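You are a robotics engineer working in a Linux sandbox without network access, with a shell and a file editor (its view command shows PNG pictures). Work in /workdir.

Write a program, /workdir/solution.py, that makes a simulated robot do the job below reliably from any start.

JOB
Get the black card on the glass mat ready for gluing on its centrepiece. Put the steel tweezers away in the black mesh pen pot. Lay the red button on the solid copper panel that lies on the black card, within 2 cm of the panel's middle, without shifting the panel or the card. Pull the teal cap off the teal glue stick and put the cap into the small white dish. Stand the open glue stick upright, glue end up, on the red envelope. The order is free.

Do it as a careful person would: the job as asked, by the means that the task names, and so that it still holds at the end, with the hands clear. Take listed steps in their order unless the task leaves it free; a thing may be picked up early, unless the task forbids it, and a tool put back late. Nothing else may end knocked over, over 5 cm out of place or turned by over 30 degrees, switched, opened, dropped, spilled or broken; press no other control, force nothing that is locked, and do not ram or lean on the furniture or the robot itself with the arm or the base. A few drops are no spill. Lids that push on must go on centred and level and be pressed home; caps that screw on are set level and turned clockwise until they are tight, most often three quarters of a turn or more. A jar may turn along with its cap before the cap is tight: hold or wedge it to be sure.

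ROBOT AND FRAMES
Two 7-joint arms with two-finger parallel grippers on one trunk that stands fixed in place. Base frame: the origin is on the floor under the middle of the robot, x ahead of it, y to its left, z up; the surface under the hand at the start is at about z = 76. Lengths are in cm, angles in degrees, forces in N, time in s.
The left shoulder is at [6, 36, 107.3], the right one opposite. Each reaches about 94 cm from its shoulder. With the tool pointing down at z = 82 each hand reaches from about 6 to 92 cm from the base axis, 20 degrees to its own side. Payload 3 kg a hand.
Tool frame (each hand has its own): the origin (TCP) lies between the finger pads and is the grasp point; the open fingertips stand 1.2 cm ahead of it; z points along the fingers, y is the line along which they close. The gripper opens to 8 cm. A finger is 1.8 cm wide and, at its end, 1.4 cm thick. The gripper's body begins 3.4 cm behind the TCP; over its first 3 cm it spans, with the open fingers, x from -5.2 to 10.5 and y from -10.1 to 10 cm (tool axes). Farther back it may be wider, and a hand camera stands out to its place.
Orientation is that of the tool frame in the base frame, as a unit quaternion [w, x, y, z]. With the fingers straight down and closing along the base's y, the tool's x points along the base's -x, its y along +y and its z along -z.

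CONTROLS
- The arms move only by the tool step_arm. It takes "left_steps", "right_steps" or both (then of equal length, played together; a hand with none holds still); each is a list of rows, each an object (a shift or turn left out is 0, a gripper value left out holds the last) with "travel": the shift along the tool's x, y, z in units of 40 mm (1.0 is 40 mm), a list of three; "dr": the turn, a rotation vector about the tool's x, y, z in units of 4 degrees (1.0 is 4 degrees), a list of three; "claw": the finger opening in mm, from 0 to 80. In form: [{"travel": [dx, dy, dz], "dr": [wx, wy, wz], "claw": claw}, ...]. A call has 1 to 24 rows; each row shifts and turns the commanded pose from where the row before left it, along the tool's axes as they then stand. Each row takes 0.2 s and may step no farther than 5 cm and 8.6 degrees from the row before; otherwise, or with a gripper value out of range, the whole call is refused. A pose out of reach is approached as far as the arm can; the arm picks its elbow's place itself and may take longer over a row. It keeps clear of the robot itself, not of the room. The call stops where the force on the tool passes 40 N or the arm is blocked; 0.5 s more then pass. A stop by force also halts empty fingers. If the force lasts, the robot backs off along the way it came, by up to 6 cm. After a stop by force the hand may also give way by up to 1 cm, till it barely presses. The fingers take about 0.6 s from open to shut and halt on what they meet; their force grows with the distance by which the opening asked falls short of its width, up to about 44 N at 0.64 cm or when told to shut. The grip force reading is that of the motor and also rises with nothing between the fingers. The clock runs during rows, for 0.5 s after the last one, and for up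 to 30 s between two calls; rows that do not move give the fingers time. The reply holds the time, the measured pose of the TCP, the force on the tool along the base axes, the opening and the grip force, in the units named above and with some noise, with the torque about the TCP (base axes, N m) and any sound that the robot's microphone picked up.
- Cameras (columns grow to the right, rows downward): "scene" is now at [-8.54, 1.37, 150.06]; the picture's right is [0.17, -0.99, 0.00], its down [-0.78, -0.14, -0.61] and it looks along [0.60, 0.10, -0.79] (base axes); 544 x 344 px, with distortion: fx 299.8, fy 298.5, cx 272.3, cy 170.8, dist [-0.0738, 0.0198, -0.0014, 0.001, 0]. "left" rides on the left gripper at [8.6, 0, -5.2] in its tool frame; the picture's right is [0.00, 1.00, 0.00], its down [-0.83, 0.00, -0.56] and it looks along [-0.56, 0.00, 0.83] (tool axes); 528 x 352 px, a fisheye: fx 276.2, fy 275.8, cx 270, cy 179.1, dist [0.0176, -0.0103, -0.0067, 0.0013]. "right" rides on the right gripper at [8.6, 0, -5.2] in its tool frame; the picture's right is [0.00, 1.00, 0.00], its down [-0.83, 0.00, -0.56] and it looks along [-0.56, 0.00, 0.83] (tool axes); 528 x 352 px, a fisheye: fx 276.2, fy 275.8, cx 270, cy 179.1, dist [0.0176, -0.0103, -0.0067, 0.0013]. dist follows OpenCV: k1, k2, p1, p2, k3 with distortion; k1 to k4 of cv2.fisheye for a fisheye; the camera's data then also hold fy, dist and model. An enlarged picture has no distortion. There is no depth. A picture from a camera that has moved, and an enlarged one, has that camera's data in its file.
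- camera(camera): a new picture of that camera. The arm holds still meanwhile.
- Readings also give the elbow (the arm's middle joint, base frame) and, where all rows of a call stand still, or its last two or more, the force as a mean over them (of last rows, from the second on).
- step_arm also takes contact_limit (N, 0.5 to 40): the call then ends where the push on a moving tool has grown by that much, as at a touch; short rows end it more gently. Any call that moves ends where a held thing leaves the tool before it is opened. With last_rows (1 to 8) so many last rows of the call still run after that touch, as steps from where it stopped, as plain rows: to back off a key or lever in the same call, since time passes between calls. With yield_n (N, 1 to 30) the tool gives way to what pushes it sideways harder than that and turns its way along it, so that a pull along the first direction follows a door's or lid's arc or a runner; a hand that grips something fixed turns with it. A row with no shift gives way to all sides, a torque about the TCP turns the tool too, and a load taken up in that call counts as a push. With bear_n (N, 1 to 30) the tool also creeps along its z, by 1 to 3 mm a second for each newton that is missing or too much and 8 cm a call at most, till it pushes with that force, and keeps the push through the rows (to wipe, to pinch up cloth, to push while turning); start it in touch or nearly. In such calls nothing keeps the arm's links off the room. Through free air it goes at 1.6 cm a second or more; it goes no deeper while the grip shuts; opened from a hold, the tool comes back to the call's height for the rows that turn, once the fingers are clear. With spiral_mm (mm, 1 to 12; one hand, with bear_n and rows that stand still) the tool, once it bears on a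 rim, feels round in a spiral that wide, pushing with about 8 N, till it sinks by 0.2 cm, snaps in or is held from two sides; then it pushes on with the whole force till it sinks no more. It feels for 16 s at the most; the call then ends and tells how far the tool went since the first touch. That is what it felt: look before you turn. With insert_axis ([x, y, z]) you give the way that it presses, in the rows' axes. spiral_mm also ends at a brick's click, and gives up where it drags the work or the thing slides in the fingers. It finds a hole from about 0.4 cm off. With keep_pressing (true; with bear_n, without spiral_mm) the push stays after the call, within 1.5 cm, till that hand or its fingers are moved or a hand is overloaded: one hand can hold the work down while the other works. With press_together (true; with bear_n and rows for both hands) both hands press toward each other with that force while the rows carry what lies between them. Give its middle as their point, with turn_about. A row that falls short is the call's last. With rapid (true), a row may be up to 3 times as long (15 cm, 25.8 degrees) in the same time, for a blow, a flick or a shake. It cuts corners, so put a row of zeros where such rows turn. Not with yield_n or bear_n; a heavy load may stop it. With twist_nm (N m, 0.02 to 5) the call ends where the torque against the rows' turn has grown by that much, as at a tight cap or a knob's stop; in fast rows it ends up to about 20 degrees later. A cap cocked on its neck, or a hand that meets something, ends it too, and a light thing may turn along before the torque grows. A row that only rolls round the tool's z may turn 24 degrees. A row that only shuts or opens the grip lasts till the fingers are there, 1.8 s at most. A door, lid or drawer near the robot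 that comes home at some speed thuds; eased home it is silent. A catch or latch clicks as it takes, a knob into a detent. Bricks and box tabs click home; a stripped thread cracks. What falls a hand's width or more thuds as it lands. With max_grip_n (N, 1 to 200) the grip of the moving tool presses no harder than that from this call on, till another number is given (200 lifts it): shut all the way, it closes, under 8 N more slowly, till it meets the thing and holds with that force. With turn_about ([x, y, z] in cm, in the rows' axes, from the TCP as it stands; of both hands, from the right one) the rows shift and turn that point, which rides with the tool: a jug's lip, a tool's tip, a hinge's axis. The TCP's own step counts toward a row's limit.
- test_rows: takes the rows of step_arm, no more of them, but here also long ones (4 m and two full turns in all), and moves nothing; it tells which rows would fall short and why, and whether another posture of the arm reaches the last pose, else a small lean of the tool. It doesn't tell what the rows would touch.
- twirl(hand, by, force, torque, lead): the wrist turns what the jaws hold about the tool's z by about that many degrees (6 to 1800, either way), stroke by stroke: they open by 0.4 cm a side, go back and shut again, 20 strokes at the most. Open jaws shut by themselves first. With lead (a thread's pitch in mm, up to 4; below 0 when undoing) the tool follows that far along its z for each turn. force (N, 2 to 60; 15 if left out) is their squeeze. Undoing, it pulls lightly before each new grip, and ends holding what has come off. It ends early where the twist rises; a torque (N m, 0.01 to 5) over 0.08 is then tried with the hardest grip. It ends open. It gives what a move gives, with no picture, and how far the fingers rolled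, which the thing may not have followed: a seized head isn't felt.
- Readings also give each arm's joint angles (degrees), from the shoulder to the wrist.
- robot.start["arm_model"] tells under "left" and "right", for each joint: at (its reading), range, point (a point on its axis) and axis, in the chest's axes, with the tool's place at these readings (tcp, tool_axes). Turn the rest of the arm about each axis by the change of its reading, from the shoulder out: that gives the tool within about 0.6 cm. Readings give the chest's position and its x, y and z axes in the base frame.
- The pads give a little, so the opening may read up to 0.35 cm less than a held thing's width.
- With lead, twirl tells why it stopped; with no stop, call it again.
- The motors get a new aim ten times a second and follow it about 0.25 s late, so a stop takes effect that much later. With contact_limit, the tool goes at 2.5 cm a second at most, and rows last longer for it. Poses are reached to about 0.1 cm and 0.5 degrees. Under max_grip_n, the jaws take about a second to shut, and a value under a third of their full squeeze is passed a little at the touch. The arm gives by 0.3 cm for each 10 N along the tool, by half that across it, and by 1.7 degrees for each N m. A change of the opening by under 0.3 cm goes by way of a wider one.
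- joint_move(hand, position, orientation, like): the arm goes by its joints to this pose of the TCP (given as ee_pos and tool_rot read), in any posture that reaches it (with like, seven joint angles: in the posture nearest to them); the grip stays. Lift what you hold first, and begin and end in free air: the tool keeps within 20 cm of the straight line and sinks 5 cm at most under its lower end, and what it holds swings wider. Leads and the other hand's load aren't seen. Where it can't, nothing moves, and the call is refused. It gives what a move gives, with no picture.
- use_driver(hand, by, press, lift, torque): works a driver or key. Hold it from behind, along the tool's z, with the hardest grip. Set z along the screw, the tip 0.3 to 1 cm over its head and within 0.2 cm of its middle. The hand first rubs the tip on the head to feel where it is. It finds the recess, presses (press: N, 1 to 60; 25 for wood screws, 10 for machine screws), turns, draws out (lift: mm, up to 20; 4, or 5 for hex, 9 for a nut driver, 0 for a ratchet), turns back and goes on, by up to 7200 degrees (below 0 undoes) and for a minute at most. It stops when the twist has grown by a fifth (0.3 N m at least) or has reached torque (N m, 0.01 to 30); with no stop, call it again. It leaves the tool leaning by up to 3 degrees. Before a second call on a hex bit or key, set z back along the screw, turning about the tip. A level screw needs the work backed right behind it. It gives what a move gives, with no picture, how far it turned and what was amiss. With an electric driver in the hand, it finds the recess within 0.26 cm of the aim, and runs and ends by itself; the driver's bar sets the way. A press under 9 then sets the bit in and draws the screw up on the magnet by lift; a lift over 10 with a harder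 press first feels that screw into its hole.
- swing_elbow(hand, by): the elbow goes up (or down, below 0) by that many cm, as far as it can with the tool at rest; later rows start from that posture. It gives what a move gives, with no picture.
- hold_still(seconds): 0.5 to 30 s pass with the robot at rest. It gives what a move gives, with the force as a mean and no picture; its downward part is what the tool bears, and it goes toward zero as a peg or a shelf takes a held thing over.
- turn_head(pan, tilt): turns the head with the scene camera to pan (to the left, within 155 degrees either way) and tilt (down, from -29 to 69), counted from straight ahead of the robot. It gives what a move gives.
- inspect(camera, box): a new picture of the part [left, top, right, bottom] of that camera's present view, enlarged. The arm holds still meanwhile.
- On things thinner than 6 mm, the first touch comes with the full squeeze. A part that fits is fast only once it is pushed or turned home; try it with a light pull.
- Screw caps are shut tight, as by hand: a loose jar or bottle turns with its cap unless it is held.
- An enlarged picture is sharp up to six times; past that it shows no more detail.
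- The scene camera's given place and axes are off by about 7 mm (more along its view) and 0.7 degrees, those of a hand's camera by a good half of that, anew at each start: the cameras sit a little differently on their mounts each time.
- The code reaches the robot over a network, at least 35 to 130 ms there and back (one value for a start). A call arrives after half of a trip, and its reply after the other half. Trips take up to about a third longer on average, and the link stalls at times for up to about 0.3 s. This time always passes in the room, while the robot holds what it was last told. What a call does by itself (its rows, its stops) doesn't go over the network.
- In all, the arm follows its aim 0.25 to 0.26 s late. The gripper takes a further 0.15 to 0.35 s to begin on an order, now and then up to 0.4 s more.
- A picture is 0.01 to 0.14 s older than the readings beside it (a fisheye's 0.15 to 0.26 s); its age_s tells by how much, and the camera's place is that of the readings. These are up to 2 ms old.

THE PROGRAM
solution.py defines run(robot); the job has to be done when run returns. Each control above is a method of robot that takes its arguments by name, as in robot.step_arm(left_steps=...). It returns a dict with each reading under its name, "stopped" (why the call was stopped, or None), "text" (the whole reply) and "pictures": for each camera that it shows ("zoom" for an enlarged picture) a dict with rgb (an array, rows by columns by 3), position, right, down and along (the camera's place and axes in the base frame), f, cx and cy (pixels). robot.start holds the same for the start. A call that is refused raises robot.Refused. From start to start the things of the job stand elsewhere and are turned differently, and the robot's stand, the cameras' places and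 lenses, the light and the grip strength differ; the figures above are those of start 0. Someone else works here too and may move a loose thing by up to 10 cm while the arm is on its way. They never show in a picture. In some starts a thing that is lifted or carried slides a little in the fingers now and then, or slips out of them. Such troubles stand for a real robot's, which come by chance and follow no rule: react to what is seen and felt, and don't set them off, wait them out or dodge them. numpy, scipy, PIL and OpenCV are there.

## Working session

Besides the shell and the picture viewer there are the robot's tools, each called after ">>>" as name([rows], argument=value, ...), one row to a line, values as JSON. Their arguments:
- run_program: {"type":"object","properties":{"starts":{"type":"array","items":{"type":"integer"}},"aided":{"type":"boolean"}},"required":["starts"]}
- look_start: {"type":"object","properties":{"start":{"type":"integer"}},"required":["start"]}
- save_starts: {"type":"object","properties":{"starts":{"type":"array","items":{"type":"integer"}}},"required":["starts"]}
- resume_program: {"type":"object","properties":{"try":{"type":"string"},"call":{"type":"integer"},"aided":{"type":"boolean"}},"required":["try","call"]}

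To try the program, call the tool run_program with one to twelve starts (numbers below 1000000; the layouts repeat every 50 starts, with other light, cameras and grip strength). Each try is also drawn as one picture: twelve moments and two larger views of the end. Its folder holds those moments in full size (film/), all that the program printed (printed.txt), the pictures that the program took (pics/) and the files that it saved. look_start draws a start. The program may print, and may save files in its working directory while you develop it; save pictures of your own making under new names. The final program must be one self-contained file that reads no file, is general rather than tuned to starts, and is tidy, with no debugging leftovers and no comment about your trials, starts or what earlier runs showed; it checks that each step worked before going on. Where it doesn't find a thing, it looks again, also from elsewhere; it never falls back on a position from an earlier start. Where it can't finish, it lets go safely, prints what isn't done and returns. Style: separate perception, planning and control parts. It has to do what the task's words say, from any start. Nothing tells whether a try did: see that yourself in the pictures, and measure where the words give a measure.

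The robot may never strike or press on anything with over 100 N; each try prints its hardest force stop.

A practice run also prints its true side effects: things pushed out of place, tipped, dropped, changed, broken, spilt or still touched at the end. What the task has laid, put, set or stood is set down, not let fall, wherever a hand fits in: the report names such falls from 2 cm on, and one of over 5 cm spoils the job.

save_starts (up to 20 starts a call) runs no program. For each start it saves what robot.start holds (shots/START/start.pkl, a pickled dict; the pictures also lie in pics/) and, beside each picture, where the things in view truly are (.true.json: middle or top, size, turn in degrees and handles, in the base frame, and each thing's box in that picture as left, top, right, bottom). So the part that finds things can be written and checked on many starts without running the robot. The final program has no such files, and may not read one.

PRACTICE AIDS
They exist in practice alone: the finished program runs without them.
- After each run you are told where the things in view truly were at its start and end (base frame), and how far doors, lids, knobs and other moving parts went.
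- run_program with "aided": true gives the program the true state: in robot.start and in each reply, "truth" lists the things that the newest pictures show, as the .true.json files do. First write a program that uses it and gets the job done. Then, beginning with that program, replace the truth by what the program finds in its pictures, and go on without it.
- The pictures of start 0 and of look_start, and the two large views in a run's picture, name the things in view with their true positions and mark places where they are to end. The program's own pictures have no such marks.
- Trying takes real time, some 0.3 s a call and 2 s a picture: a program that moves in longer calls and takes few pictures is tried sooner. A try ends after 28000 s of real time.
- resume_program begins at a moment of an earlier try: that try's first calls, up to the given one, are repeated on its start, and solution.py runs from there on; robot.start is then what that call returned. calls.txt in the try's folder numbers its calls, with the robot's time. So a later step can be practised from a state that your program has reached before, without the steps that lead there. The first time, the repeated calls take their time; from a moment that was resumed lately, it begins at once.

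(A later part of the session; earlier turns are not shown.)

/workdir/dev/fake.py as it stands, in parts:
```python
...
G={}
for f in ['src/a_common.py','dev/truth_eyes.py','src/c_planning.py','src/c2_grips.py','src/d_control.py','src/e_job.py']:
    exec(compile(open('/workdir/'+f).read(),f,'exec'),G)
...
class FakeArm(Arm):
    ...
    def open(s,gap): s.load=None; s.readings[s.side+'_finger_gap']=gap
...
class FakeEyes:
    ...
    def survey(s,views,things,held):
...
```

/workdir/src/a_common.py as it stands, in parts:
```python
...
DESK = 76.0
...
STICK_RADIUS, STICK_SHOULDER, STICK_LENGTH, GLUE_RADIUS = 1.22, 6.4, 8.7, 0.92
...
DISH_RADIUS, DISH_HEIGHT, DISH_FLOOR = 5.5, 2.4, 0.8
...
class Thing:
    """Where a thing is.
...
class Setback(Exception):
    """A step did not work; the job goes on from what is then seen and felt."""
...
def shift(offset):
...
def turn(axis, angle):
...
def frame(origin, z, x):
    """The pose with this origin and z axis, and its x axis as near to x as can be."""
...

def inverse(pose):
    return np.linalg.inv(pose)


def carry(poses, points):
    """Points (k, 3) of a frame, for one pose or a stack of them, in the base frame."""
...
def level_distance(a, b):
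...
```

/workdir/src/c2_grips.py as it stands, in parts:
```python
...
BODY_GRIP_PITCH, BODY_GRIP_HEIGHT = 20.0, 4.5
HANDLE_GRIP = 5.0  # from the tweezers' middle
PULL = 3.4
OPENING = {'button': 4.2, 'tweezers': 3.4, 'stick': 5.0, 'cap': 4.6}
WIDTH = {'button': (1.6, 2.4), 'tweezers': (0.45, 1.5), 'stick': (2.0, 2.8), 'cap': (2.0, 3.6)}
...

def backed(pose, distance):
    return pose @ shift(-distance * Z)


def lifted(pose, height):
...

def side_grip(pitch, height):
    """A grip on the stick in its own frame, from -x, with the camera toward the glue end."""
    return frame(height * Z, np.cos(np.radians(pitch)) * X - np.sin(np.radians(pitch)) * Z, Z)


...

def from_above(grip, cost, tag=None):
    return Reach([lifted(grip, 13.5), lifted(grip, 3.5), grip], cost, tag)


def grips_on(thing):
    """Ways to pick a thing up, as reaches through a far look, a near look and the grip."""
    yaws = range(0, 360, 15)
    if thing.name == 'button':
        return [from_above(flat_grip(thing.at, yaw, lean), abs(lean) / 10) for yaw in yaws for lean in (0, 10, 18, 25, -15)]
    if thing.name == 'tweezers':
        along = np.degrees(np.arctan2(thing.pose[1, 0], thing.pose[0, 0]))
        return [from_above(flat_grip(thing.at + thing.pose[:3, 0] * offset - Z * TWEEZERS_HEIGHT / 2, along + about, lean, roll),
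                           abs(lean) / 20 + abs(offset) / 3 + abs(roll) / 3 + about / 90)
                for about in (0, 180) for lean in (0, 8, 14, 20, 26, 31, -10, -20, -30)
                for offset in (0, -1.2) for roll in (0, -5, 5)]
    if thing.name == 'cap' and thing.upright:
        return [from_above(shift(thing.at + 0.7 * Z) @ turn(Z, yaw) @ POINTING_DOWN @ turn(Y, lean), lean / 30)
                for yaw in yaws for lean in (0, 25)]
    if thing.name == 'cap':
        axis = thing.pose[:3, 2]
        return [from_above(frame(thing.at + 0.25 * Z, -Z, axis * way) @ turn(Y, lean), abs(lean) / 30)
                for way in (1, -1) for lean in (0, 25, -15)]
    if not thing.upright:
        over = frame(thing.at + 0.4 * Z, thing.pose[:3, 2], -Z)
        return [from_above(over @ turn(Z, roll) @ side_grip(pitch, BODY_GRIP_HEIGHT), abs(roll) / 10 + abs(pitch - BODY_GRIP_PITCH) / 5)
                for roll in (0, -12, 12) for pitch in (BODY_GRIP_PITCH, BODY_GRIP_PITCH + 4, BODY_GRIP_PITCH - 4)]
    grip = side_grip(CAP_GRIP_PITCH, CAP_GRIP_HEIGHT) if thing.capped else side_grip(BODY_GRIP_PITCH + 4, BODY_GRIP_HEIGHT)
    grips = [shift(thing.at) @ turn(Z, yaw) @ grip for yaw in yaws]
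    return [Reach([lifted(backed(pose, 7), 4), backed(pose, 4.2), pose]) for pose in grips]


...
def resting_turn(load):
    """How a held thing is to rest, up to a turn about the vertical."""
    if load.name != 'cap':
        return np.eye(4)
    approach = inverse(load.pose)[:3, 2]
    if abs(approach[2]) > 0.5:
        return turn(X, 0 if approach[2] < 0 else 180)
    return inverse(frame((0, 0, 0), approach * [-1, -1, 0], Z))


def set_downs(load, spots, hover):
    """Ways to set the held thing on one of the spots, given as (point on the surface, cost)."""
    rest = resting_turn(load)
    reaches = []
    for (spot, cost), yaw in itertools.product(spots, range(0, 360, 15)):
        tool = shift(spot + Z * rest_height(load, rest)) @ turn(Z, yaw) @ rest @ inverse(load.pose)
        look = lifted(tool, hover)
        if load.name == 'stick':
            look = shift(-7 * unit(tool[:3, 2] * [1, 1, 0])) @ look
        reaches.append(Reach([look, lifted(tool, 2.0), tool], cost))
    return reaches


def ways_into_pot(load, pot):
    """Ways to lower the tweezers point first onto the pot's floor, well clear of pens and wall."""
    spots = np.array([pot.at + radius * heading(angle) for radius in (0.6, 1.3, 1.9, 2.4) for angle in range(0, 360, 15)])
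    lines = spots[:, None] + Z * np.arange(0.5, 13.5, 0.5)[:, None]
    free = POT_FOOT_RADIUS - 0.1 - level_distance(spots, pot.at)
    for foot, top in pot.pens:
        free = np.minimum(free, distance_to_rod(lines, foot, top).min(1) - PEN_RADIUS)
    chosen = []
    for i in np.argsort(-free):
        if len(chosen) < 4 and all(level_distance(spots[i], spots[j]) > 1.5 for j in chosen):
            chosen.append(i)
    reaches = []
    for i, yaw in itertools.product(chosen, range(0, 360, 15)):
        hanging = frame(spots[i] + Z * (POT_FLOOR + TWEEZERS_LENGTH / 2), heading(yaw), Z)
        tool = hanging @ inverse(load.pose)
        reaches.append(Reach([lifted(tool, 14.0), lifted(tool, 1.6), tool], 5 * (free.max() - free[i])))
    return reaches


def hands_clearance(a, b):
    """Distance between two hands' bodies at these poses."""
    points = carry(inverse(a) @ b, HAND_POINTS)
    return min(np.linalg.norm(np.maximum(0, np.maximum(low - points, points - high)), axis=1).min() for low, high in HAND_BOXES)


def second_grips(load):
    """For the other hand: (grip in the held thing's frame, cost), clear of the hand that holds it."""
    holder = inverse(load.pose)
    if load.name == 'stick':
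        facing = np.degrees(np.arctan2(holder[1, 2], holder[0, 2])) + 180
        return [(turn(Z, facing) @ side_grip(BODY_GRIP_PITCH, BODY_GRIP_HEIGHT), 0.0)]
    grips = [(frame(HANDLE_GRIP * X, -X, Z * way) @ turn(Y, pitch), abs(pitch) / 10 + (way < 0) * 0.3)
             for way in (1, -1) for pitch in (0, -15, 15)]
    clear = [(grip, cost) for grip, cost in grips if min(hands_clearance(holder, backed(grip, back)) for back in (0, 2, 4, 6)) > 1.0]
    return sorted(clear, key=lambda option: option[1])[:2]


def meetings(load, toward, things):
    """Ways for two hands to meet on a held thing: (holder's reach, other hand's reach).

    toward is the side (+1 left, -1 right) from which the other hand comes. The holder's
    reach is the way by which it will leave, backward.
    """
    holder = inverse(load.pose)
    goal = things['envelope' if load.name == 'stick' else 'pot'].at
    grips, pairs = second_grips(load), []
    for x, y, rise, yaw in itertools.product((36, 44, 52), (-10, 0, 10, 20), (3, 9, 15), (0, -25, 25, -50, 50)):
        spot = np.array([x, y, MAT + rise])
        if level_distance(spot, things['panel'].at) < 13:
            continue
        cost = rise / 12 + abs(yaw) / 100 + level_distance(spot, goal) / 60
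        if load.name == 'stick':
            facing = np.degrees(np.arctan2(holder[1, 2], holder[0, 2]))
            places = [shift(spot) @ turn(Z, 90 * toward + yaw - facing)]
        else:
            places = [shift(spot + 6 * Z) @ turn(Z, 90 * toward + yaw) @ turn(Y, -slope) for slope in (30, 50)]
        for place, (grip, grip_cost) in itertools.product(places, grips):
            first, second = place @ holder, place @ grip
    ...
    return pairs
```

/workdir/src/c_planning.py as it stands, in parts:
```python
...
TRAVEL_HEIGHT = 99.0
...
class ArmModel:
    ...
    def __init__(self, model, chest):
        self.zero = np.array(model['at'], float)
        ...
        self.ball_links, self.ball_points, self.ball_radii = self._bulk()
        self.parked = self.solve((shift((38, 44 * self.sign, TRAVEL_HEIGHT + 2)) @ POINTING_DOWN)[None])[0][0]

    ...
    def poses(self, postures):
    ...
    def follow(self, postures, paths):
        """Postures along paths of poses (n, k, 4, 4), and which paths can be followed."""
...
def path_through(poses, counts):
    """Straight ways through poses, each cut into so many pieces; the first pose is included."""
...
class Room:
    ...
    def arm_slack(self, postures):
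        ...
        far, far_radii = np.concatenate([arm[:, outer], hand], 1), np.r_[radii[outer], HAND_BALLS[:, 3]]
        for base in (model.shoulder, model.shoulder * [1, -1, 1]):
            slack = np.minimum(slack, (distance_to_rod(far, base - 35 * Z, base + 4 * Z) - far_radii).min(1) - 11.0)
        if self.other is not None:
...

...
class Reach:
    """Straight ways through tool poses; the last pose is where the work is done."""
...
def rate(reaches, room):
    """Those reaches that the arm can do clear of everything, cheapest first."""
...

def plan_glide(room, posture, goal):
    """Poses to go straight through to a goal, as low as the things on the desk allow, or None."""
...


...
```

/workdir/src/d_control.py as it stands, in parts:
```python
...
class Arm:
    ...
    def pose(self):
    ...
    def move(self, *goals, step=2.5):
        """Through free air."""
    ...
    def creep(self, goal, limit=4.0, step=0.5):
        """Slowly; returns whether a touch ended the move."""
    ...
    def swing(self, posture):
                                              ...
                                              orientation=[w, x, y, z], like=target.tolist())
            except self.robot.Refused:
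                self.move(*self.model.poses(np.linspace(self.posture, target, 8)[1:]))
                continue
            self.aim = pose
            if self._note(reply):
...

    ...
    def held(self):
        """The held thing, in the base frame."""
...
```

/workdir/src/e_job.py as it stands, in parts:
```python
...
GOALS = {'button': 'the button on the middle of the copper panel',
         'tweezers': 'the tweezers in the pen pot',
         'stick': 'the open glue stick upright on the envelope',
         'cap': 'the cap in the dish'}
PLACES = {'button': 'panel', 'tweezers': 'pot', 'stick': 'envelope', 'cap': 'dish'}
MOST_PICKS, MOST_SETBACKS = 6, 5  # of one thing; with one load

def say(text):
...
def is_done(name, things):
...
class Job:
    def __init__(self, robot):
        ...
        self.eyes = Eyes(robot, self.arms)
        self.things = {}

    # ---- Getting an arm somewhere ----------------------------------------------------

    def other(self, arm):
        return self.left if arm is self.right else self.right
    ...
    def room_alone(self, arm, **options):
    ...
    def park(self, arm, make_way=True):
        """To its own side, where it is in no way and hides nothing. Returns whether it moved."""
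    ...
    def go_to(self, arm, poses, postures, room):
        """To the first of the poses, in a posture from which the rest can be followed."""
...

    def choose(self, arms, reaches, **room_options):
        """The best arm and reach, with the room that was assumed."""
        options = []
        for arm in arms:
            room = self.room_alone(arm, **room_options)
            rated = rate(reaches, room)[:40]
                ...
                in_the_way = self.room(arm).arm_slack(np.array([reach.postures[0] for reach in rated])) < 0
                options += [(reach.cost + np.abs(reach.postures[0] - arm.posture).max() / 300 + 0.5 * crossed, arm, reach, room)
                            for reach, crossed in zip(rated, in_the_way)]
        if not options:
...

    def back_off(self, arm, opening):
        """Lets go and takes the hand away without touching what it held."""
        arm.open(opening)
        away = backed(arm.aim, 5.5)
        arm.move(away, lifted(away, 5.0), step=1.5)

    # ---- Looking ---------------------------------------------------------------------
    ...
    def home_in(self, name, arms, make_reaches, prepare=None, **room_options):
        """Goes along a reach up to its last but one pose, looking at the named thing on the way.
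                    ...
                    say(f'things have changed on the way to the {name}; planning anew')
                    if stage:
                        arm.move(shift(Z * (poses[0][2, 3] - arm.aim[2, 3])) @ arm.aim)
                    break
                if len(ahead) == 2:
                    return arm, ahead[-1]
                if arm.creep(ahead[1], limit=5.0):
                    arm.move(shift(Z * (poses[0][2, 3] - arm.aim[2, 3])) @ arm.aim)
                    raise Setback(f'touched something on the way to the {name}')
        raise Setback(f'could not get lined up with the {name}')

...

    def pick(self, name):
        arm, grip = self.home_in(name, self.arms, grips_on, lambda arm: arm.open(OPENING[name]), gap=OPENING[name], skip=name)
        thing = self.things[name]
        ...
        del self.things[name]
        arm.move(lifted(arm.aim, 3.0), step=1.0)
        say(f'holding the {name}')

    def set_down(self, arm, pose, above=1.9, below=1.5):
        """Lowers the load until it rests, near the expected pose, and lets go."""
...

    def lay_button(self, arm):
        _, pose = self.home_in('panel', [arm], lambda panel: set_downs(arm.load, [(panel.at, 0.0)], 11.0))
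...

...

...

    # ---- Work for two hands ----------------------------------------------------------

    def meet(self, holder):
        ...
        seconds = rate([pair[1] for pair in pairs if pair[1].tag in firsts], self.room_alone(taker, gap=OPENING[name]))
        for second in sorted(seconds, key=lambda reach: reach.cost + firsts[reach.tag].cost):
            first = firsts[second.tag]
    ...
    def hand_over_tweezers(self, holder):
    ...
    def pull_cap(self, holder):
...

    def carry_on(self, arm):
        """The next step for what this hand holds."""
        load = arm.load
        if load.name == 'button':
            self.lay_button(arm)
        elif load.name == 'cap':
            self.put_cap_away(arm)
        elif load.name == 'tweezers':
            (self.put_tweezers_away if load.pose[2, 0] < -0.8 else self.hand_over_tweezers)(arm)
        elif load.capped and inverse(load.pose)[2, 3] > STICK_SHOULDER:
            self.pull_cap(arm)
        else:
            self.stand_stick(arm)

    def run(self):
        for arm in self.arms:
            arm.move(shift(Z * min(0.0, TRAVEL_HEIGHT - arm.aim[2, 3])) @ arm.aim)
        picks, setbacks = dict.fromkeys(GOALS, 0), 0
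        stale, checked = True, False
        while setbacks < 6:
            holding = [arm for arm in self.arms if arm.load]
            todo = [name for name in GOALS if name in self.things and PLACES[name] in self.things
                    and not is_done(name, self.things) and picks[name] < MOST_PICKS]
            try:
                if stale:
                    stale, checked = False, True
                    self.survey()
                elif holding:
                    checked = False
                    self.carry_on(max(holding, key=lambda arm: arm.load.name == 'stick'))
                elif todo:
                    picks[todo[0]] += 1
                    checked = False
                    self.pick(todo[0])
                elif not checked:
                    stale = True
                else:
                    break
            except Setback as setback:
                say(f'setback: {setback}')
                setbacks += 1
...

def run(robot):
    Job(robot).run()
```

```bash
cd /workdir && python3 - <<'EOF'
p='src/c2_grips.py'; s=open(p).read()
s=s.replace("""    return Reach([lifted(grip, 13.5), lifted(grip, 3.5), grip], cost, tag)""","""    return Reach([backed(grip, 14.0), backed(grip, 3.5), grip], cost)""").replace("def from_above(grip, cost, tag=None):","def from_above(grip, cost):")
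s=s.replace("for yaw in yaws for lean in (0, 10, 18, 25, -15)]","for yaw in yaws\n                for lean in (0, 10, 18, 25, 30, -15, -30, -42)]")
s=s.replace("def ways_into_pot(","""def spots_on(place):
    \"\"\"Where to set a thing down on the panel, the dish or the envelope, as (point, cost).\"\"\"
    if place.name != 'envelope':
        return [(place.at + Z * DISH_FLOOR * (place.name == 'dish'), 0.0)]
    return [(carry(place.pose, np.array([[u, v, 0]]))[0], np.hypot(u, v) / 4)
            for u, v in itertools.product((0, -2.5, 2.5, -4.5, 4.5), (0, -2.2, 2.2))]


def free_spots(things):
    \"\"\"Bare places on the near part of the desk, as (point, cost).\"\"\"
    spots = np.array([[x, y, DESK] for x in (28, 33, 38) for y in range(-24, 40, 4)])
    free = np.full(len(spots), 12.0)
    for thing in things.values():
        radius = {'panel': 14, 'envelope': 8, 'dish': 8, 'pot': 8}.get(thing.name, 4)
        free = np.minimum(free, level_distance(spots, thing.at) - radius)
    return [(spots[i], (12 - free[i]) / 6 + abs(spots[i, 1] - 5) / 30) for i in np.argsort(-free)[:12]]


def ways_into_pot(""")
s=s.replace("def set_downs(load, spots, hover):","def set_downs(load, spots):").replace("look = lifted(tool, hover)","look = lifted(tool, HOVER[load.name])")
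s=s.replace("OPENING = {","HOVER = {'button': 12.0, 'tweezers': 12.0, 'stick': 8.0, 'cap': 11.0}\nOPENING = {")
s=s.replace("    if load.name != 'cap':\n        return np.eye(4)\n","    if load.name != 'cap':\n        return np.eye(4)\n")
s=s.replace("""    goal = things['envelope' if load.name == 'stick' else 'pot'].at
""","""    goal = things['envelope' if load.name == 'stick' else 'pot'].at
""")
open(p,'w').write(s)

p='src/c_planning.py'; s=open(p).read()
s=s.replace("""        for base in (model.shoulder, model.shoulder * [1, -1, 1]):
""","""        slack = np.minimum(slack, (far[..., 0] - far_radii).min(1) - model.shoulder[0])
        for base in (model.shoulder, model.shoulder * [1, -1, 1]):
""")
open(p,'w').write(s)

p='src/d_control.py'; s=open(p).read()
s=s.replace("""            except self.robot.Refused:
                self.move(*self.model.poses(np.linspace(self.posture, target, 8)[1:]))
                continue
""","""            except self.robot.Refused:
                raise Setback(f'the {self.side} arm found no way') from None
""")
open(p,'w').write(s)

p='src/e_job.py'; s=open(p).read()
s=s.replace("""        self.things = {}

""","""        self.things = {}
        self.setbacks = 0  # in a row
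        self.chance = np.random.default_rng(0)

""",1)
s=s.replace("""    def choose(self, arms, reaches, **room_options):
        \"\"\"The best arm and reach, with the room that was assumed.\"\"\"
        options = []
        for arm in arms:
""","""    def vary(self):
        \"\"\"A cost by chance, so that what has failed is tried in another way.\"\"\"
        return self.chance.uniform(0, 0.4 * self.setbacks)

    def choose(self, arms, reaches, **room_options):
        \"\"\"The best arm and reach, with the room that was assumed. arms gives each arm's extra cost.\"\"\"
        options = []
        for arm, extra in arms.items():
""")
s=s.replace("""                options += [(reach.cost + np.abs(reach.postures[0] - arm.posture).max() / 300 + 0.5 * crossed, arm, reach, room)
                            for reach, crossed in zip(rated, in_the_way)]""","""                for reach, crossed in zip(rated, in_the_way):
                    travel = np.abs(reach.postures[0] - arm.posture).max() / 300 + 0.5 * crossed
                    options.append((reach.cost + travel + extra + self.vary(), arm, reach, room))""")
s=s.replace("""    def pick(self, name):
        arm, grip = self.home_in(name, self.arms, grips_on,""","""    def trouble_ahead(self, arm, thing):
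        \"\"\"The cost of standing the stick on the envelope, if this arm is the one to pick it up.\"\"\"
        if thing.name != 'stick' or 'envelope' not in self.things:
            return 0.0
        stander = self.other(arm) if thing.capped and thing.upright else arm
        load = Thing('stick', inverse(side_grip(BODY_GRIP_PITCH, BODY_GRIP_HEIGHT)))
        room = self.room_alone(stander, gap=OPENING['stick'], skip='stick')
        rated = rate(set_downs(load, spots_on(self.things['envelope'])), room)
        return rated[0].cost if rated else 10.0

    def pick(self, name):
        arms = {arm: self.trouble_ahead(arm, self.things[name]) for arm in self.arms}
        arm, grip = self.home_in(name, arms, grips_on,""")
i=s.index("    def lay_button"); j=s.index("    # ---- Work for two hands")
s=s[:i]+'''    def put_in_place(self, arm):
        def reaches(place):
            return ways_into_pot(arm.load, place) if place.name == 'pot' else set_downs(arm.load, spots_on(place))
        place = PLACES[arm.load.name]
        self.set_down(arm, self.home_in(place, {arm: 0.0}, reaches, into=place)[1])

    def put_aside(self, arm):
        """Sets the load down on a bare part of the desk."""
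        _, reach, room = self.choose({arm: 0.0}, set_downs(arm.load, free_spots(self.things)))
        self.go_to(arm, reach.poses, reach.postures, room)
        arm.creep(reach.poses[1])
        self.set_down(arm, reach.poses[2])

'''+s[j:]
s=s.replace("for second in sorted(seconds, key=lambda reach: reach.cost + firsts[reach.tag].cost):","for second in sorted(seconds, key=lambda reach: reach.cost + firsts[reach.tag].cost + self.vary()):")
i=s.index("    def carry_on"); j=s.index("def run(robot)")
s=s[:i]+'''    def carry_on(self, arm):
        """The next step for what this hand holds."""
        load = arm.load
        if self.setbacks >= PATIENCE:
            self.put_aside(arm)
        elif load.name == 'tweezers' and load.pose[2, 0] > -0.8:
            self.hand_over_tweezers(arm)
        elif load.capped and inverse(load.pose)[2, 3] > STICK_SHOULDER:
            self.pull_cap(arm)
        else:
            self.put_in_place(arm)

    def run(self):
        for arm in self.arms:
            arm.move(shift(Z * min(0.0, TRAVEL_HEIGHT - arm.aim[2, 3])) @ arm.aim)
        picks = dict.fromkeys(GOALS, 0)
        stale, checked = True, False
        while self.setbacks < 2 * PATIENCE:
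            holding = [arm for arm in self.arms if arm.load]
            todo = [name for name in GOALS if name in self.things and PLACES[name] in self.things
                    and not is_done(name, self.things) and picks[name] < MOST_PICKS]
            try:
                if stale:
                    stale, checked = False, True
                    self.survey()
                    continue
                elif holding:
                    checked = False
                    self.carry_on(max(holding, key=lambda arm: arm.load.name == 'stick'))
                elif todo:
                    picks[todo[0]] += 1
                    checked = False
                    self.pick(todo[0])
                elif not checked:
                    stale = True
                else:
                    break
                self.setbacks = 0
            except Setback as setback:
                say(f'setback: {setback}')
                self.setbacks += 1
                stale = isinstance(setback, LostSight)
        for arm in self.arms:
            self.park(arm)
        for name, goal in GOALS.items():
            say(f'{"done" if is_done(name, self.things) else "NOT done"}: {goal}')


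'''+s[j:]
s=s.replace("MOST_PICKS, MOST_SETBACKS = 6, 5  # of one thing; with one load","MOST_PICKS = 6  # tries to pick one thing up\nPATIENCE = 4    # setbacks in a row before a load is put aside")
open(p,'w').write(s)
EOF
cat > dev/fk.sh <<'EOF'
export OMP_NUM_THREADS=1; cd /workdir; a=${1:-0}; python3 dev/fake.py $(seq $a $((a+14))) > /tmp/f1.txt 2>&1 & python3 dev/fake.py $(seq $((a+15)) $((a+29))) > /tmp/f2.txt 2>&1; wait; cat /tmp/f1.txt /tmp/f2.txt | grep -v '^[0-9]* \[\] ' | cut -c1-330; cat /tmp/f1.txt /tmp/f2.txt | grep -c '^[0-9]* \[\] '
EOF
sed -i 's/print(n,\[o for o in out if not o.startswith((.holding.,.set the.,.done.))\]/print(n,[f"{o} x{out.count(o)}" for o in dict.fromkeys(out) if not o.startswith(("holding","set the","done"))]/' dev/fake.py; bash dev/fk.sh 0; bash dev/fk.sh 30
```

```text
4 ['setback: no clear way for the left arm x4'] 91 calls 37.7 s [ -14  -35   -8   72  -39  -14 -162   27] [ 41  58  66 164  83  89  73]
29
Still running in the background as job /tmp/bash_jobs.1000/00f35a380ffd (pid 2537).
```

```bash
cat /tmp/bash_jobs.1000/00f35a380ffd/stdout | cut -c1-260; cd /workdir; export OMP_NUM_THREADS=1; python3 dev/t1.py 4 2>&1 | cut -c1-260| grep -v '^\[\[' | uniq | awk 'NR<=14'
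```

```text
4 ['setback: no clear way for the left arm x4'] 91 calls 37.7 s [ -14  -35   -8   72  -39  -14 -162   27] [ 41  58  66 164  83  89  73]
29
41 ['setback: no way to reach it clear of other things x8', 'NOT done: the tweezers in the pen pot x1', 'NOT done: the open glue stick upright on the envelope x1', 'NOT done: the cap in the dish x1'] 45 calls 18.4 s [ -60  -36   -1   82  -20    3 -162   37] [ 
46 ['setback: no way to reach it clear of other things x8', 'NOT done: the tweezers in the pen pot x1', 'NOT done: the open glue stick upright on the envelope x1', 'NOT done: the cap in the dish x1'] 44 calls 17.1 s [ -61  -36   -1   47  -12   15 -162   25] [ 
56 ['setback: no way to reach it clear of other things x8', 'NOT done: the tweezers in the pen pot x1', 'NOT done: the open glue stick upright on the envelope x1', 'NOT done: the cap in the dish x1'] 46 calls 19.9 s [ -79  -36   -1   72  -27    8 -162   36] [ 
27
fail 17 things [49.3 49.3] 49.3 0 arm [9.72 2.8 ] -0.87 8 {'things': 41.0, 'desk': 33.2, 'lamp': -0.9, 'trunk': 22.7} low [99.8 97.8] 97.8 [-13. -36.  -2. 162.  -1.  54. -13.] [ 19.  12.  10. 115.  -3.  53.  30.]
fail 24 things [37.23  6.66] 6.66 23 arm [9.72 9.92] 9.08 5 {'things': 35.1, 'desk': 30.3, 'lamp': 9.1, 'trunk': 10.4} low [99.8  89.31] 89.31 [-13. -36.  -2. 162.  -1.  54. -13.] [ -8. -13.  67. 159.  56.  14. -53.]
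holding the button
fail 10 things [0.74 8.91] -1.07 4 arm [ 3.46 10.66] 2.16 2 {'things': 2.2, 'desk': 12.1, 'lamp': 18.3, 'trunk': 18.3} low [78.95 88.45] 78.95 [ 39.  20.   8. 153. -10. -10.  -4.] [ 16.  17.  11. 131.  10.  16. -28.]
fail 26 things [0.74 8.91] -0.22 2 arm [ 3.46 10.66] 3.46 0 {'things': 3.5, 'desk': 10.5, 'lamp': 20.1, 'trunk': 15.1} low [78.95 88.45] 78.95 [ 39.  20.   8. 153. -10. -10.  -4.] [ 16.  17.  11. 131.  10.  16. -28.]
fail 30 things [0.74 8.91] -0.22 2 arm [ 3.46 10.66] 3.46 0 {'things': 3.5, 'desk': 10.5, 'lamp': 20.1, 'trunk': 15.1} low [78.95 88.45] 78.95 [ 39.  20.   8. 153. -10. -10.  -4.] [ 16.  17.  11. 131.  10.  16. -28.]
fail 30 things [0.74 8.91] -0.2 1 arm [ 3.46 10.66] 3.46 0 {'things': 3.5, 'desk': 10.5, 'lamp': 20.1, 'trunk': 15.1} low [78.95 88.45] 78.95 [ 39.  20.   8. 153. -10. -10.  -4.] [ 16.  17.  11. 131.  10.  16. -28.]
fail 33 things [0.74 8.91] -0.2 1 arm [ 3.46 10.66] 3.46 0 {'things': 3.5, 'desk': 10.5, 'lamp': 20.1, 'trunk': 15.1} low [78.95 88.45] 78.95 [ 39.  20.   8. 153. -10. -10.  -4.] [ 16.  17.  11. 131.  10.  16. -28.]
fail 32 things [0.74 8.91] -0.22 2 arm [ 3.46 10.66] 3.46 0 {'things': 3.5, 'desk': 10.5, 'lamp': 20.1, 'trunk': 15.1} low [78.95 88.45] 78.95 [ 39.  20.   8. 153. -10. -10.  -4.] [ 16.  17.  11. 131.  10.  16. -28.]
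fail 40 things [0.74 8.91] -0.22 2 arm [ 3.46 10.66] 3.46 0 {'things': 3.5, 'desk': 10.5, 'lamp': 20.1, 'trunk': 15.1} low [78.95 88.45] 78.95 [ 39.  20.   8. 153. -10. -10.  -4.] [ 16.  17.  11. 131.  10.  16. -28.]
fail 37 things [0.74 8.91] -0.2 1 arm [ 3.46 10.66] 3.18 28 {'things': 23.0, 'desk': 30.2, 'lamp': 3.2, 'trunk': 25.5} low [78.95 88.45] 78.95 [ 39.  20.   8. 153. -10. -10.  -4.] [ 16.  17.  11. 131.  10.  16. -28.]
fail 45 things [0.74 8.91] -0.2 1 arm [ 3.46 10.66] 3.26 36 {'things': 23.3, 'desk': 30.1, 'lamp': 3.3, 'trunk': 25.5} low [78.95 88.45] 78.95 [ 39.  20.   8. 153. -10. -10.  -4.] [ 16.  17.  11. 131.  10.  16. -28.]
fail 31 things [0.74 8.91] -0.22 2 arm [ 3.46 10.66] 3.46 0 {'things': 3.5, 'desk': 10.5, 'lamp': 20.1, 'trunk': 15.1} low [78.95 88.45] 78.95 [ 39.  20.   8. 153. -10. -10.  -4.] [ 16.  17.  11. 131.  10.  16. -28.]
fail 38 things [0.74 8.91] -0.22 2 arm [ 3.46 10.66] 3.46 0 {'things': 3.5, 'desk': 10.5, 'lamp': 20.1, 'trunk': 15.1} low [78.95 88.45] 78.95 [ 39.  20.   8. 153. -10. -10.  -4.] [ 16.  17.  11. 131.  10.  16. -28.]
```

```bash
cd /workdir && export OMP_NUM_THREADS=1; for n in 41 46 56; do python3 dev/t5.py $n tweezers 2>&1| cut -c1-230 | awk 'NR==1 || /^(left|right)/'; done; python3 dev/t5.py 41 tweezers | grep -A40 ^right | cut -c1-170 | head -30
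```

```text
{'button': [40.9, 30.4, 76.0], 'tweezers': [71.6, -7.1, 76.8], 'pot': [29.6, -27.3, 76.0], 'stick': [40.0, -13.0, 76.0], 'dish': [50.9, -2.0, 76.5], 'panel': [53.7, 14.5, 76.5], 'envelope': [31.9, 19.9, 76.0]}
left 108 108
right 108 108
{'button': [25.6, 29.9, 76.0], 'tweezers': [78.0, -3.3, 76.8], 'pot': [29.4, -27.3, 76.0], 'stick': [40.0, -13.0, 76.0], 'dish': [57.6, -15.4, 76.5], 'panel': [53.7, 14.5, 76.5], 'envelope': [31.8, 19.2, 76.0]}
left 108 108
right 108 108
{'button': [36.3, 12.0, 76.0], 'tweezers': [72.1, -1.7, 76.8], 'pot': [30.8, -26.8, 76.0], 'stick': [45.7, -5.8, 76.0], 'dish': [59.8, -8.8, 76.5], 'panel': [58.7, 14.5, 76.5], 'envelope': [39.8, 33.3, 76.0]}
left 108 91
right 108 91
right 108 108
   [ 0.  0. -1.] [-0.53 -0.85  0.  ] 5.2 0.2 True 1.7 [ 18.  53.   7.  83.  -8.  45. -30.] [ 17.  39.   8.  84.  -6.  57. -31.]
   [-0.07  0.05 -1.  ] [-0.53 -0.85  0.  ] 5.9 0.2 True 1.5 [ 17.  54.   7.  79.  -3.  50. -35.] [ 16.  43.   8.  78.  -2.  63. -35.]
   [ 0.07 -0.05 -1.  ] [-0.53 -0.85  0.  ] 4.6 0.2 True 2.4 [ 20.  51.   6.  86. -13.  41. -25.] [ 19.  37.   8.  90. -11.  52. -26.]
   [ 0.  0. -1.] [-0.53 -0.85  0.  ] 4.8 0.2 True 1.6 [ 18.  51.   7.  86.  -8.  43. -31.] [ 17.  37.   8.  88.  -6.  55. -31.]
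   [-0.07  0.05 -1.  ] [-0.53 -0.85  0.  ] 5.6 0.2 True 1.3 [ 17.  53.   7.  83.  -2.  48. -35.] [ 15.  41.   8.  81.  -1.  61. -36.]
   [ 0.07 -0.05 -1.  ] [-0.53 -0.85  0.  ] 4.1 0.2 True 2.5 [ 19.  50.   6.  89. -14.  39. -25.] [ 18.  35.   8.  93. -11.  50. -26.]
   [ 0.07  0.12 -0.99] [-0.52 -0.84 -0.14] 4.9 0.2 True 2.4 [ 17.  50.   7.  90.  -2.  34. -36.] [ 14.  33.   9.  97.  -0.  44. -36.]
   [-0.    0.16 -0.99] [-0.52 -0.84 -0.14] 5.6 0.2 True 1.6 [ 16.  51.   8.  87.   4.  39. -41.] [ 13.  36.   9.  91.   5.  50. -41.]
   [ 0.15  0.07 -0.99] [-0.52 -0.84 -0.14] 4.4 0.2 True 3.4 [ 18.  49.   6.  93.  -8.  29. -29.] [ 16.  31.   8. 101.  -6.  39. -30.]
   [ 0.07  0.12 -0.99] [-0.52 -0.84 -0.14] 4.6 0.2 True 2.5 [ 16.  49.   7.  93.  -1.  32. -36.] [ 14.  32.   9.  99.   0.  43. -37.]
   [-0.    0.16 -0.99] [-0.52 -0.84 -0.14] 5.3 0.2 True 1.6 [ 15.  50.   8.  90.   4.  38. -42.] [ 12.  35.   9.  94.   5.  49. -42.]
   [ 0.15  0.07 -0.99] [-0.52 -0.84 -0.14] 4.0 0.2 True 3.6 [ 18.  48.   6.  95.  -8.  28. -30.] [ 15.  30.   8. 104.  -6.  38. -31.]
   [ 0.13  0.21 -0.97] [-0.51 -0.82 -0.24] 4.8 0.2 True 3.3 [ 16.  49.   8.  94.   5.  26. -42.] [ 12.  30.  10. 104.   6.  35. -43.]
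   [ 0.05  0.25 -0.97] [-0.51 -0.82 -0.24] 5.4 0.2 True 2.2 [ 14.  50.   9.  91.  10.  32. -47.] [ 11.  33.  10.  99.  11.  42. -48.]
   [ 0.2   0.16 -0.97] [-0.51 -0.82 -0.24] 4.3 0.2 True 4.4 [ 17.  48.   7.  97.  -2.  21. -34.] [ 14.  28.   9. 109.  -0.  29. -36.]
   [ 0.13  0.21 -0.97] [-0.51 -0.82 -0.24] 4.4 0.2 True 3.6 [ 15.  48.   8.  97.   6.  25. -43.] [ 11.  29.  10. 106.   7.  34. -44.]
   [ 0.05  0.25 -0.97] [-0.51 -0.82 -0.24] 5.1 0.2 True 2.4 [ 14.  49.   9.  94.  11.  31. -49.] [ 10.  31.  10. 101.  12.  41. -49.]
   [ 0.2   0.16 -0.97] [-0.51 -0.82 -0.24] 3.9 0.2 True 4.8 [ 16.  47.   7.  99.  -2.  20. -35.] [ 13.  27.   9. 111.   0.  28. -37.]
   [ 0.18  0.29 -0.94] [-0.5  -0.8  -0.34] 4.6 0.3 True 4.3 [ 14.  49.  10.  97.  13.  19. -50.] [  9.  28.  12. 110.  15.  27. -51.]
   [ 0.11  0.34 -0.94] [-0.5  -0.8  -0.34] 5.2 0.2 True 3.1 [ 13.  49.  11.  94.  19.  26. -56.] [  8.  30.  11. 105.  20.  35. -57.]
   [ 0.25  0.24 -0.94] [-0.5  -0.8  -0.34] 4.1 0.3 True 5.5 [ 15.  48.   9. 100.   6.  14. -42.] [ 11.  26.  12. 115.   8.  21. -44.]
   [ 0.18  0.29 -0.94] [-0.5  -0.8  -0.34] 4.3 0.3 True 4.6 [ 13.  47.  11. 100.  15.  18. -52.] [  9.  27.  12. 112.  16.  27. -53.]
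   [ 0.11  0.34 -0.94] [-0.5  -0.8  -0.34] 4.9 0.2 True 3.3 [ 12.  48.  11.  97.  20.  25. -58.] [  8.  29.  11. 107.  21.  34. -58.]
   [ 0.25  0.24 -0.94] [-0.5  -0.8  -0.34] 3.8 0.3 True 5.9 [ 15.  47.   9. 102.   7.  12. -44.] [ 10.  25.  12. 117.   9.  20. -45.]
   [ 0.23  0.37 -0.9 ] [-0.48 -0.76 -0.44] 4.4 0.3 True 5.2 [ 12.  49.  14.  99.  26.  14. -63.] [  6.  27.  15. 115.  28.  21. -64.]
   [ 0.16  0.42 -0.9 ] [-0.48 -0.76 -0.44] 5.0 0.3 True 3.7 [ 11.  49.  13.  96.  31.  21. -68.] [  6.  29.  13. 110.  31.  29. -69.]
   [ 0.31  0.32 -0.9 ] [-0.48 -0.76 -0.44] 4.0 0.3 True 5.8 [ 12.  48.  13. 102.  17.   7. -54.] [  5.  26.  17. 119.  20.  13. -56.]
   [ 0.23  0.37 -0.9 ] [-0.48 -0.76 -0.44] 4.1 0.3 True 5.3 [ 11.  47.  14. 102.  27.  13. -65.] [  5.  26.  15. 117.  29.  21. -66.]
   [ 0.16  0.42 -0.9 ] [-0.48 -0.76 -0.44] 4.7 0.3 True 3.7 [ 11.  48.  13.  99.  32.  20. -70.] [  6.  27.  12. 112.  33.  29. -70.]
```

```bash
cd /workdir && python3 - <<'EOF'
p='src/c_planning.py'; s=open(p).read()
s=s.replace("shift((38, 44 * self.sign, TRAVEL_HEIGHT + 2))","shift((36, 54 * self.sign, TRAVEL_HEIGHT + 1))")
s=s.replace("def plan_glide(",'''def plan_retreat(room, posture, start):
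    """The pose to go to from start to get away from the desk: up, back along the fingers, or both."""
    goals = [lifted(backed(start, back), rise) for back, rise in ((0, 7), (4, 4), (9, 1), (0, 3), (4, 0.5))]
    paths = np.array([path_through([start, goal], [6]) for goal in goals])
    postures, followed = room.model.follow(np.tile(posture, (len(goals), 1)), paths)
    slack = np.array([room.slack(way[1:]).min() for way in postures])
    return goals[np.argmax(np.where(followed, np.minimum(slack, 1.5), -50) - 0.05 * np.arange(len(goals)))]


def plan_glide(''')
open(p,'w').write(s)
p='src/c2_grips.py'; s=open(p).read()
i=s.index("def backed"); j=s.index("def side_grip")
helpers=s[i:j]; s=s[:i]+s[j:]
s=s.replace("def hands_clearance(",'''def ways_to_place(load, place):
    return ways_into_pot(load, place) if place.name == 'pot' else set_downs(load, spots_on(place))


def hands_clearance(''')
s=s.replace("def second_grips(load):",'''def last_grip(name):
    """The grip, in the thing's frame, in which the stick or the tweezers go to their place."""
    return side_grip(BODY_GRIP_PITCH, BODY_GRIP_HEIGHT) if name == 'stick' else frame(HANDLE_GRIP * X, -X, Z)


def second_grips(load):''')
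s=s.replace("turn(Z, facing) @ side_grip(BODY_GRIP_PITCH, BODY_GRIP_HEIGHT), 0.0","turn(Z, facing) @ last_grip('stick'), 0.0")
s=s.replace("""    grips = [(frame(HANDLE_GRIP * X, -X, Z * way) @ turn(Y, pitch), abs(pitch) / 10 + (way < 0) * 0.3)
             for way in (1, -1) for pitch in (0, -15, 15)]""","""    grips = [(last_grip('tweezers') @ turn(Z, roll) @ turn(Y, pitch), abs(pitch) / 10 + roll / 600)
             for roll in (0, 180) for pitch in (0, -15, 15)]""")
open(p,'w').write(s)
p='src/a_common.py'; s=open(p).read()
s=s.replace("def inverse(pose):",helpers+"def inverse(pose):")
open(p,'w').write(s)
p='src/e_job.py'; s=open(p).read()
i=s.index("    def trouble_ahead"); j=s.index("    def pick(")
s=s[:i]+'''    def trouble_ahead(self, arm, thing):
        """The cost of putting the stick or the tweezers in their place, if this arm picks them up."""
        name, place = thing.name, self.things[PLACES[thing.name]]
        if name not in ('stick', 'tweezers'):
            return 0.0
        last = self.other(arm) if name == 'tweezers' or thing.capped and thing.upright else arm
        room = self.room_alone(last, gap=WIDTH[name][1], skip=name, into=place.name)
        rated = rate(ways_to_place(Thing(name, inverse(last_grip(name))), place), room)
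        return rated[0].cost if rated else 10.0

'''+s[j:]
s=s.replace("""        def reaches(place):
            return ways_into_pot(arm.load, place) if place.name == 'pot' else set_downs(arm.load, spots_on(place))
        place = PLACES[arm.load.name]
        self.set_down(arm, self.home_in(place, {arm: 0.0}, reaches, into=place)[1])""","""        name = PLACES[arm.load.name]
        _, pose = self.home_in(name, {arm: 0.0}, lambda place: ways_to_place(arm.load, place), into=name)
        self.set_down(arm, pose)""")
s=s.replace("""    def back_off(self, arm, opening):
        \"\"\"Lets go and takes the hand away without touching what it held.\"\"\"
        arm.open(opening)
        away = backed(arm.aim, 5.5)
        arm.move(away, lifted(away, 5.0), step=1.5)
""","""    def retreat(self, arm, start):
        arm.move(start, plan_retreat(self.room(arm), arm.posture, start), step=1.5)

    def back_off(self, arm, opening):
        \"\"\"Lets go and takes the hand away without touching what it held.\"\"\"
        arm.open(opening)
        self.retreat(arm, backed(arm.aim, 5.0))
""")
s=s.replace("""        arm.move(lifted(arm.aim, 3.0), step=1.0)
        say(f'holding""","""        self.retreat(arm, lifted(arm.aim, 0.6))
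        say(f'holding""")
s=s.replace("""                    if stage:
                        arm.move(shift(Z * (poses[0][2, 3] - arm.aim[2, 3])) @ arm.aim)
                    break""","""                    if stage:
                        arm.move(came_from)
                    break""")
s=s.replace("""                if arm.creep(ahead[1], limit=5.0):
                    arm.move(shift(Z * (poses[0][2, 3] - arm.aim[2, 3])) @ arm.aim)
""","""                came_from = arm.aim
                if arm.creep(ahead[1], limit=5.0):
                    arm.move(came_from)
""")
s=s.replace("""                    picks[todo[0]] += 1
                    checked = False
""","""                    self.setbacks = picks[todo[0]]
                    picks[todo[0]] += 1
                    checked = False
""")
s=s.replace("MOST_PICKS = 6","MOST_PICKS = 5")
open(p,'w').write(s)
EOF
export OMP_NUM_THREADS=1; python3 dev/fake.py 4 41 21 > /tmp/f1.txt 2>&1 & python3 dev/fake.py 46 56 12; wait; cat /tmp/f1.txt
```

```text
46 [] 83 calls 22.5 s [ -54  -31   -6   47  -22   16 -162   25] [ 56  71  73 161 114  82  72]
56 [] 83 calls 20.3 s [ -79  -31   -6   72  -85   11 -162   28] [ 49  60  90 161 121  87  74]
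12 [] 81 calls 18.0 s [ -61  -31   -6   85  -25    4 -184   22] [ 51  49  97 161 100  91  72]
4 [] 80 calls 24.5 s [ -30  -31   -8   72  -25  -14 -162   33] [ 41  58  66 162  83  89  73]
41 [] 79 calls 21.6 s [ -51  -31   -6   69  -16   16 -162   31] [ 55  60  70 165 139  82  53]
21 [] 78 calls 19.9 s [ -46  -31   -6   73  -42   17 -162   21] [ 62  58  66 161 115 129  63]
```

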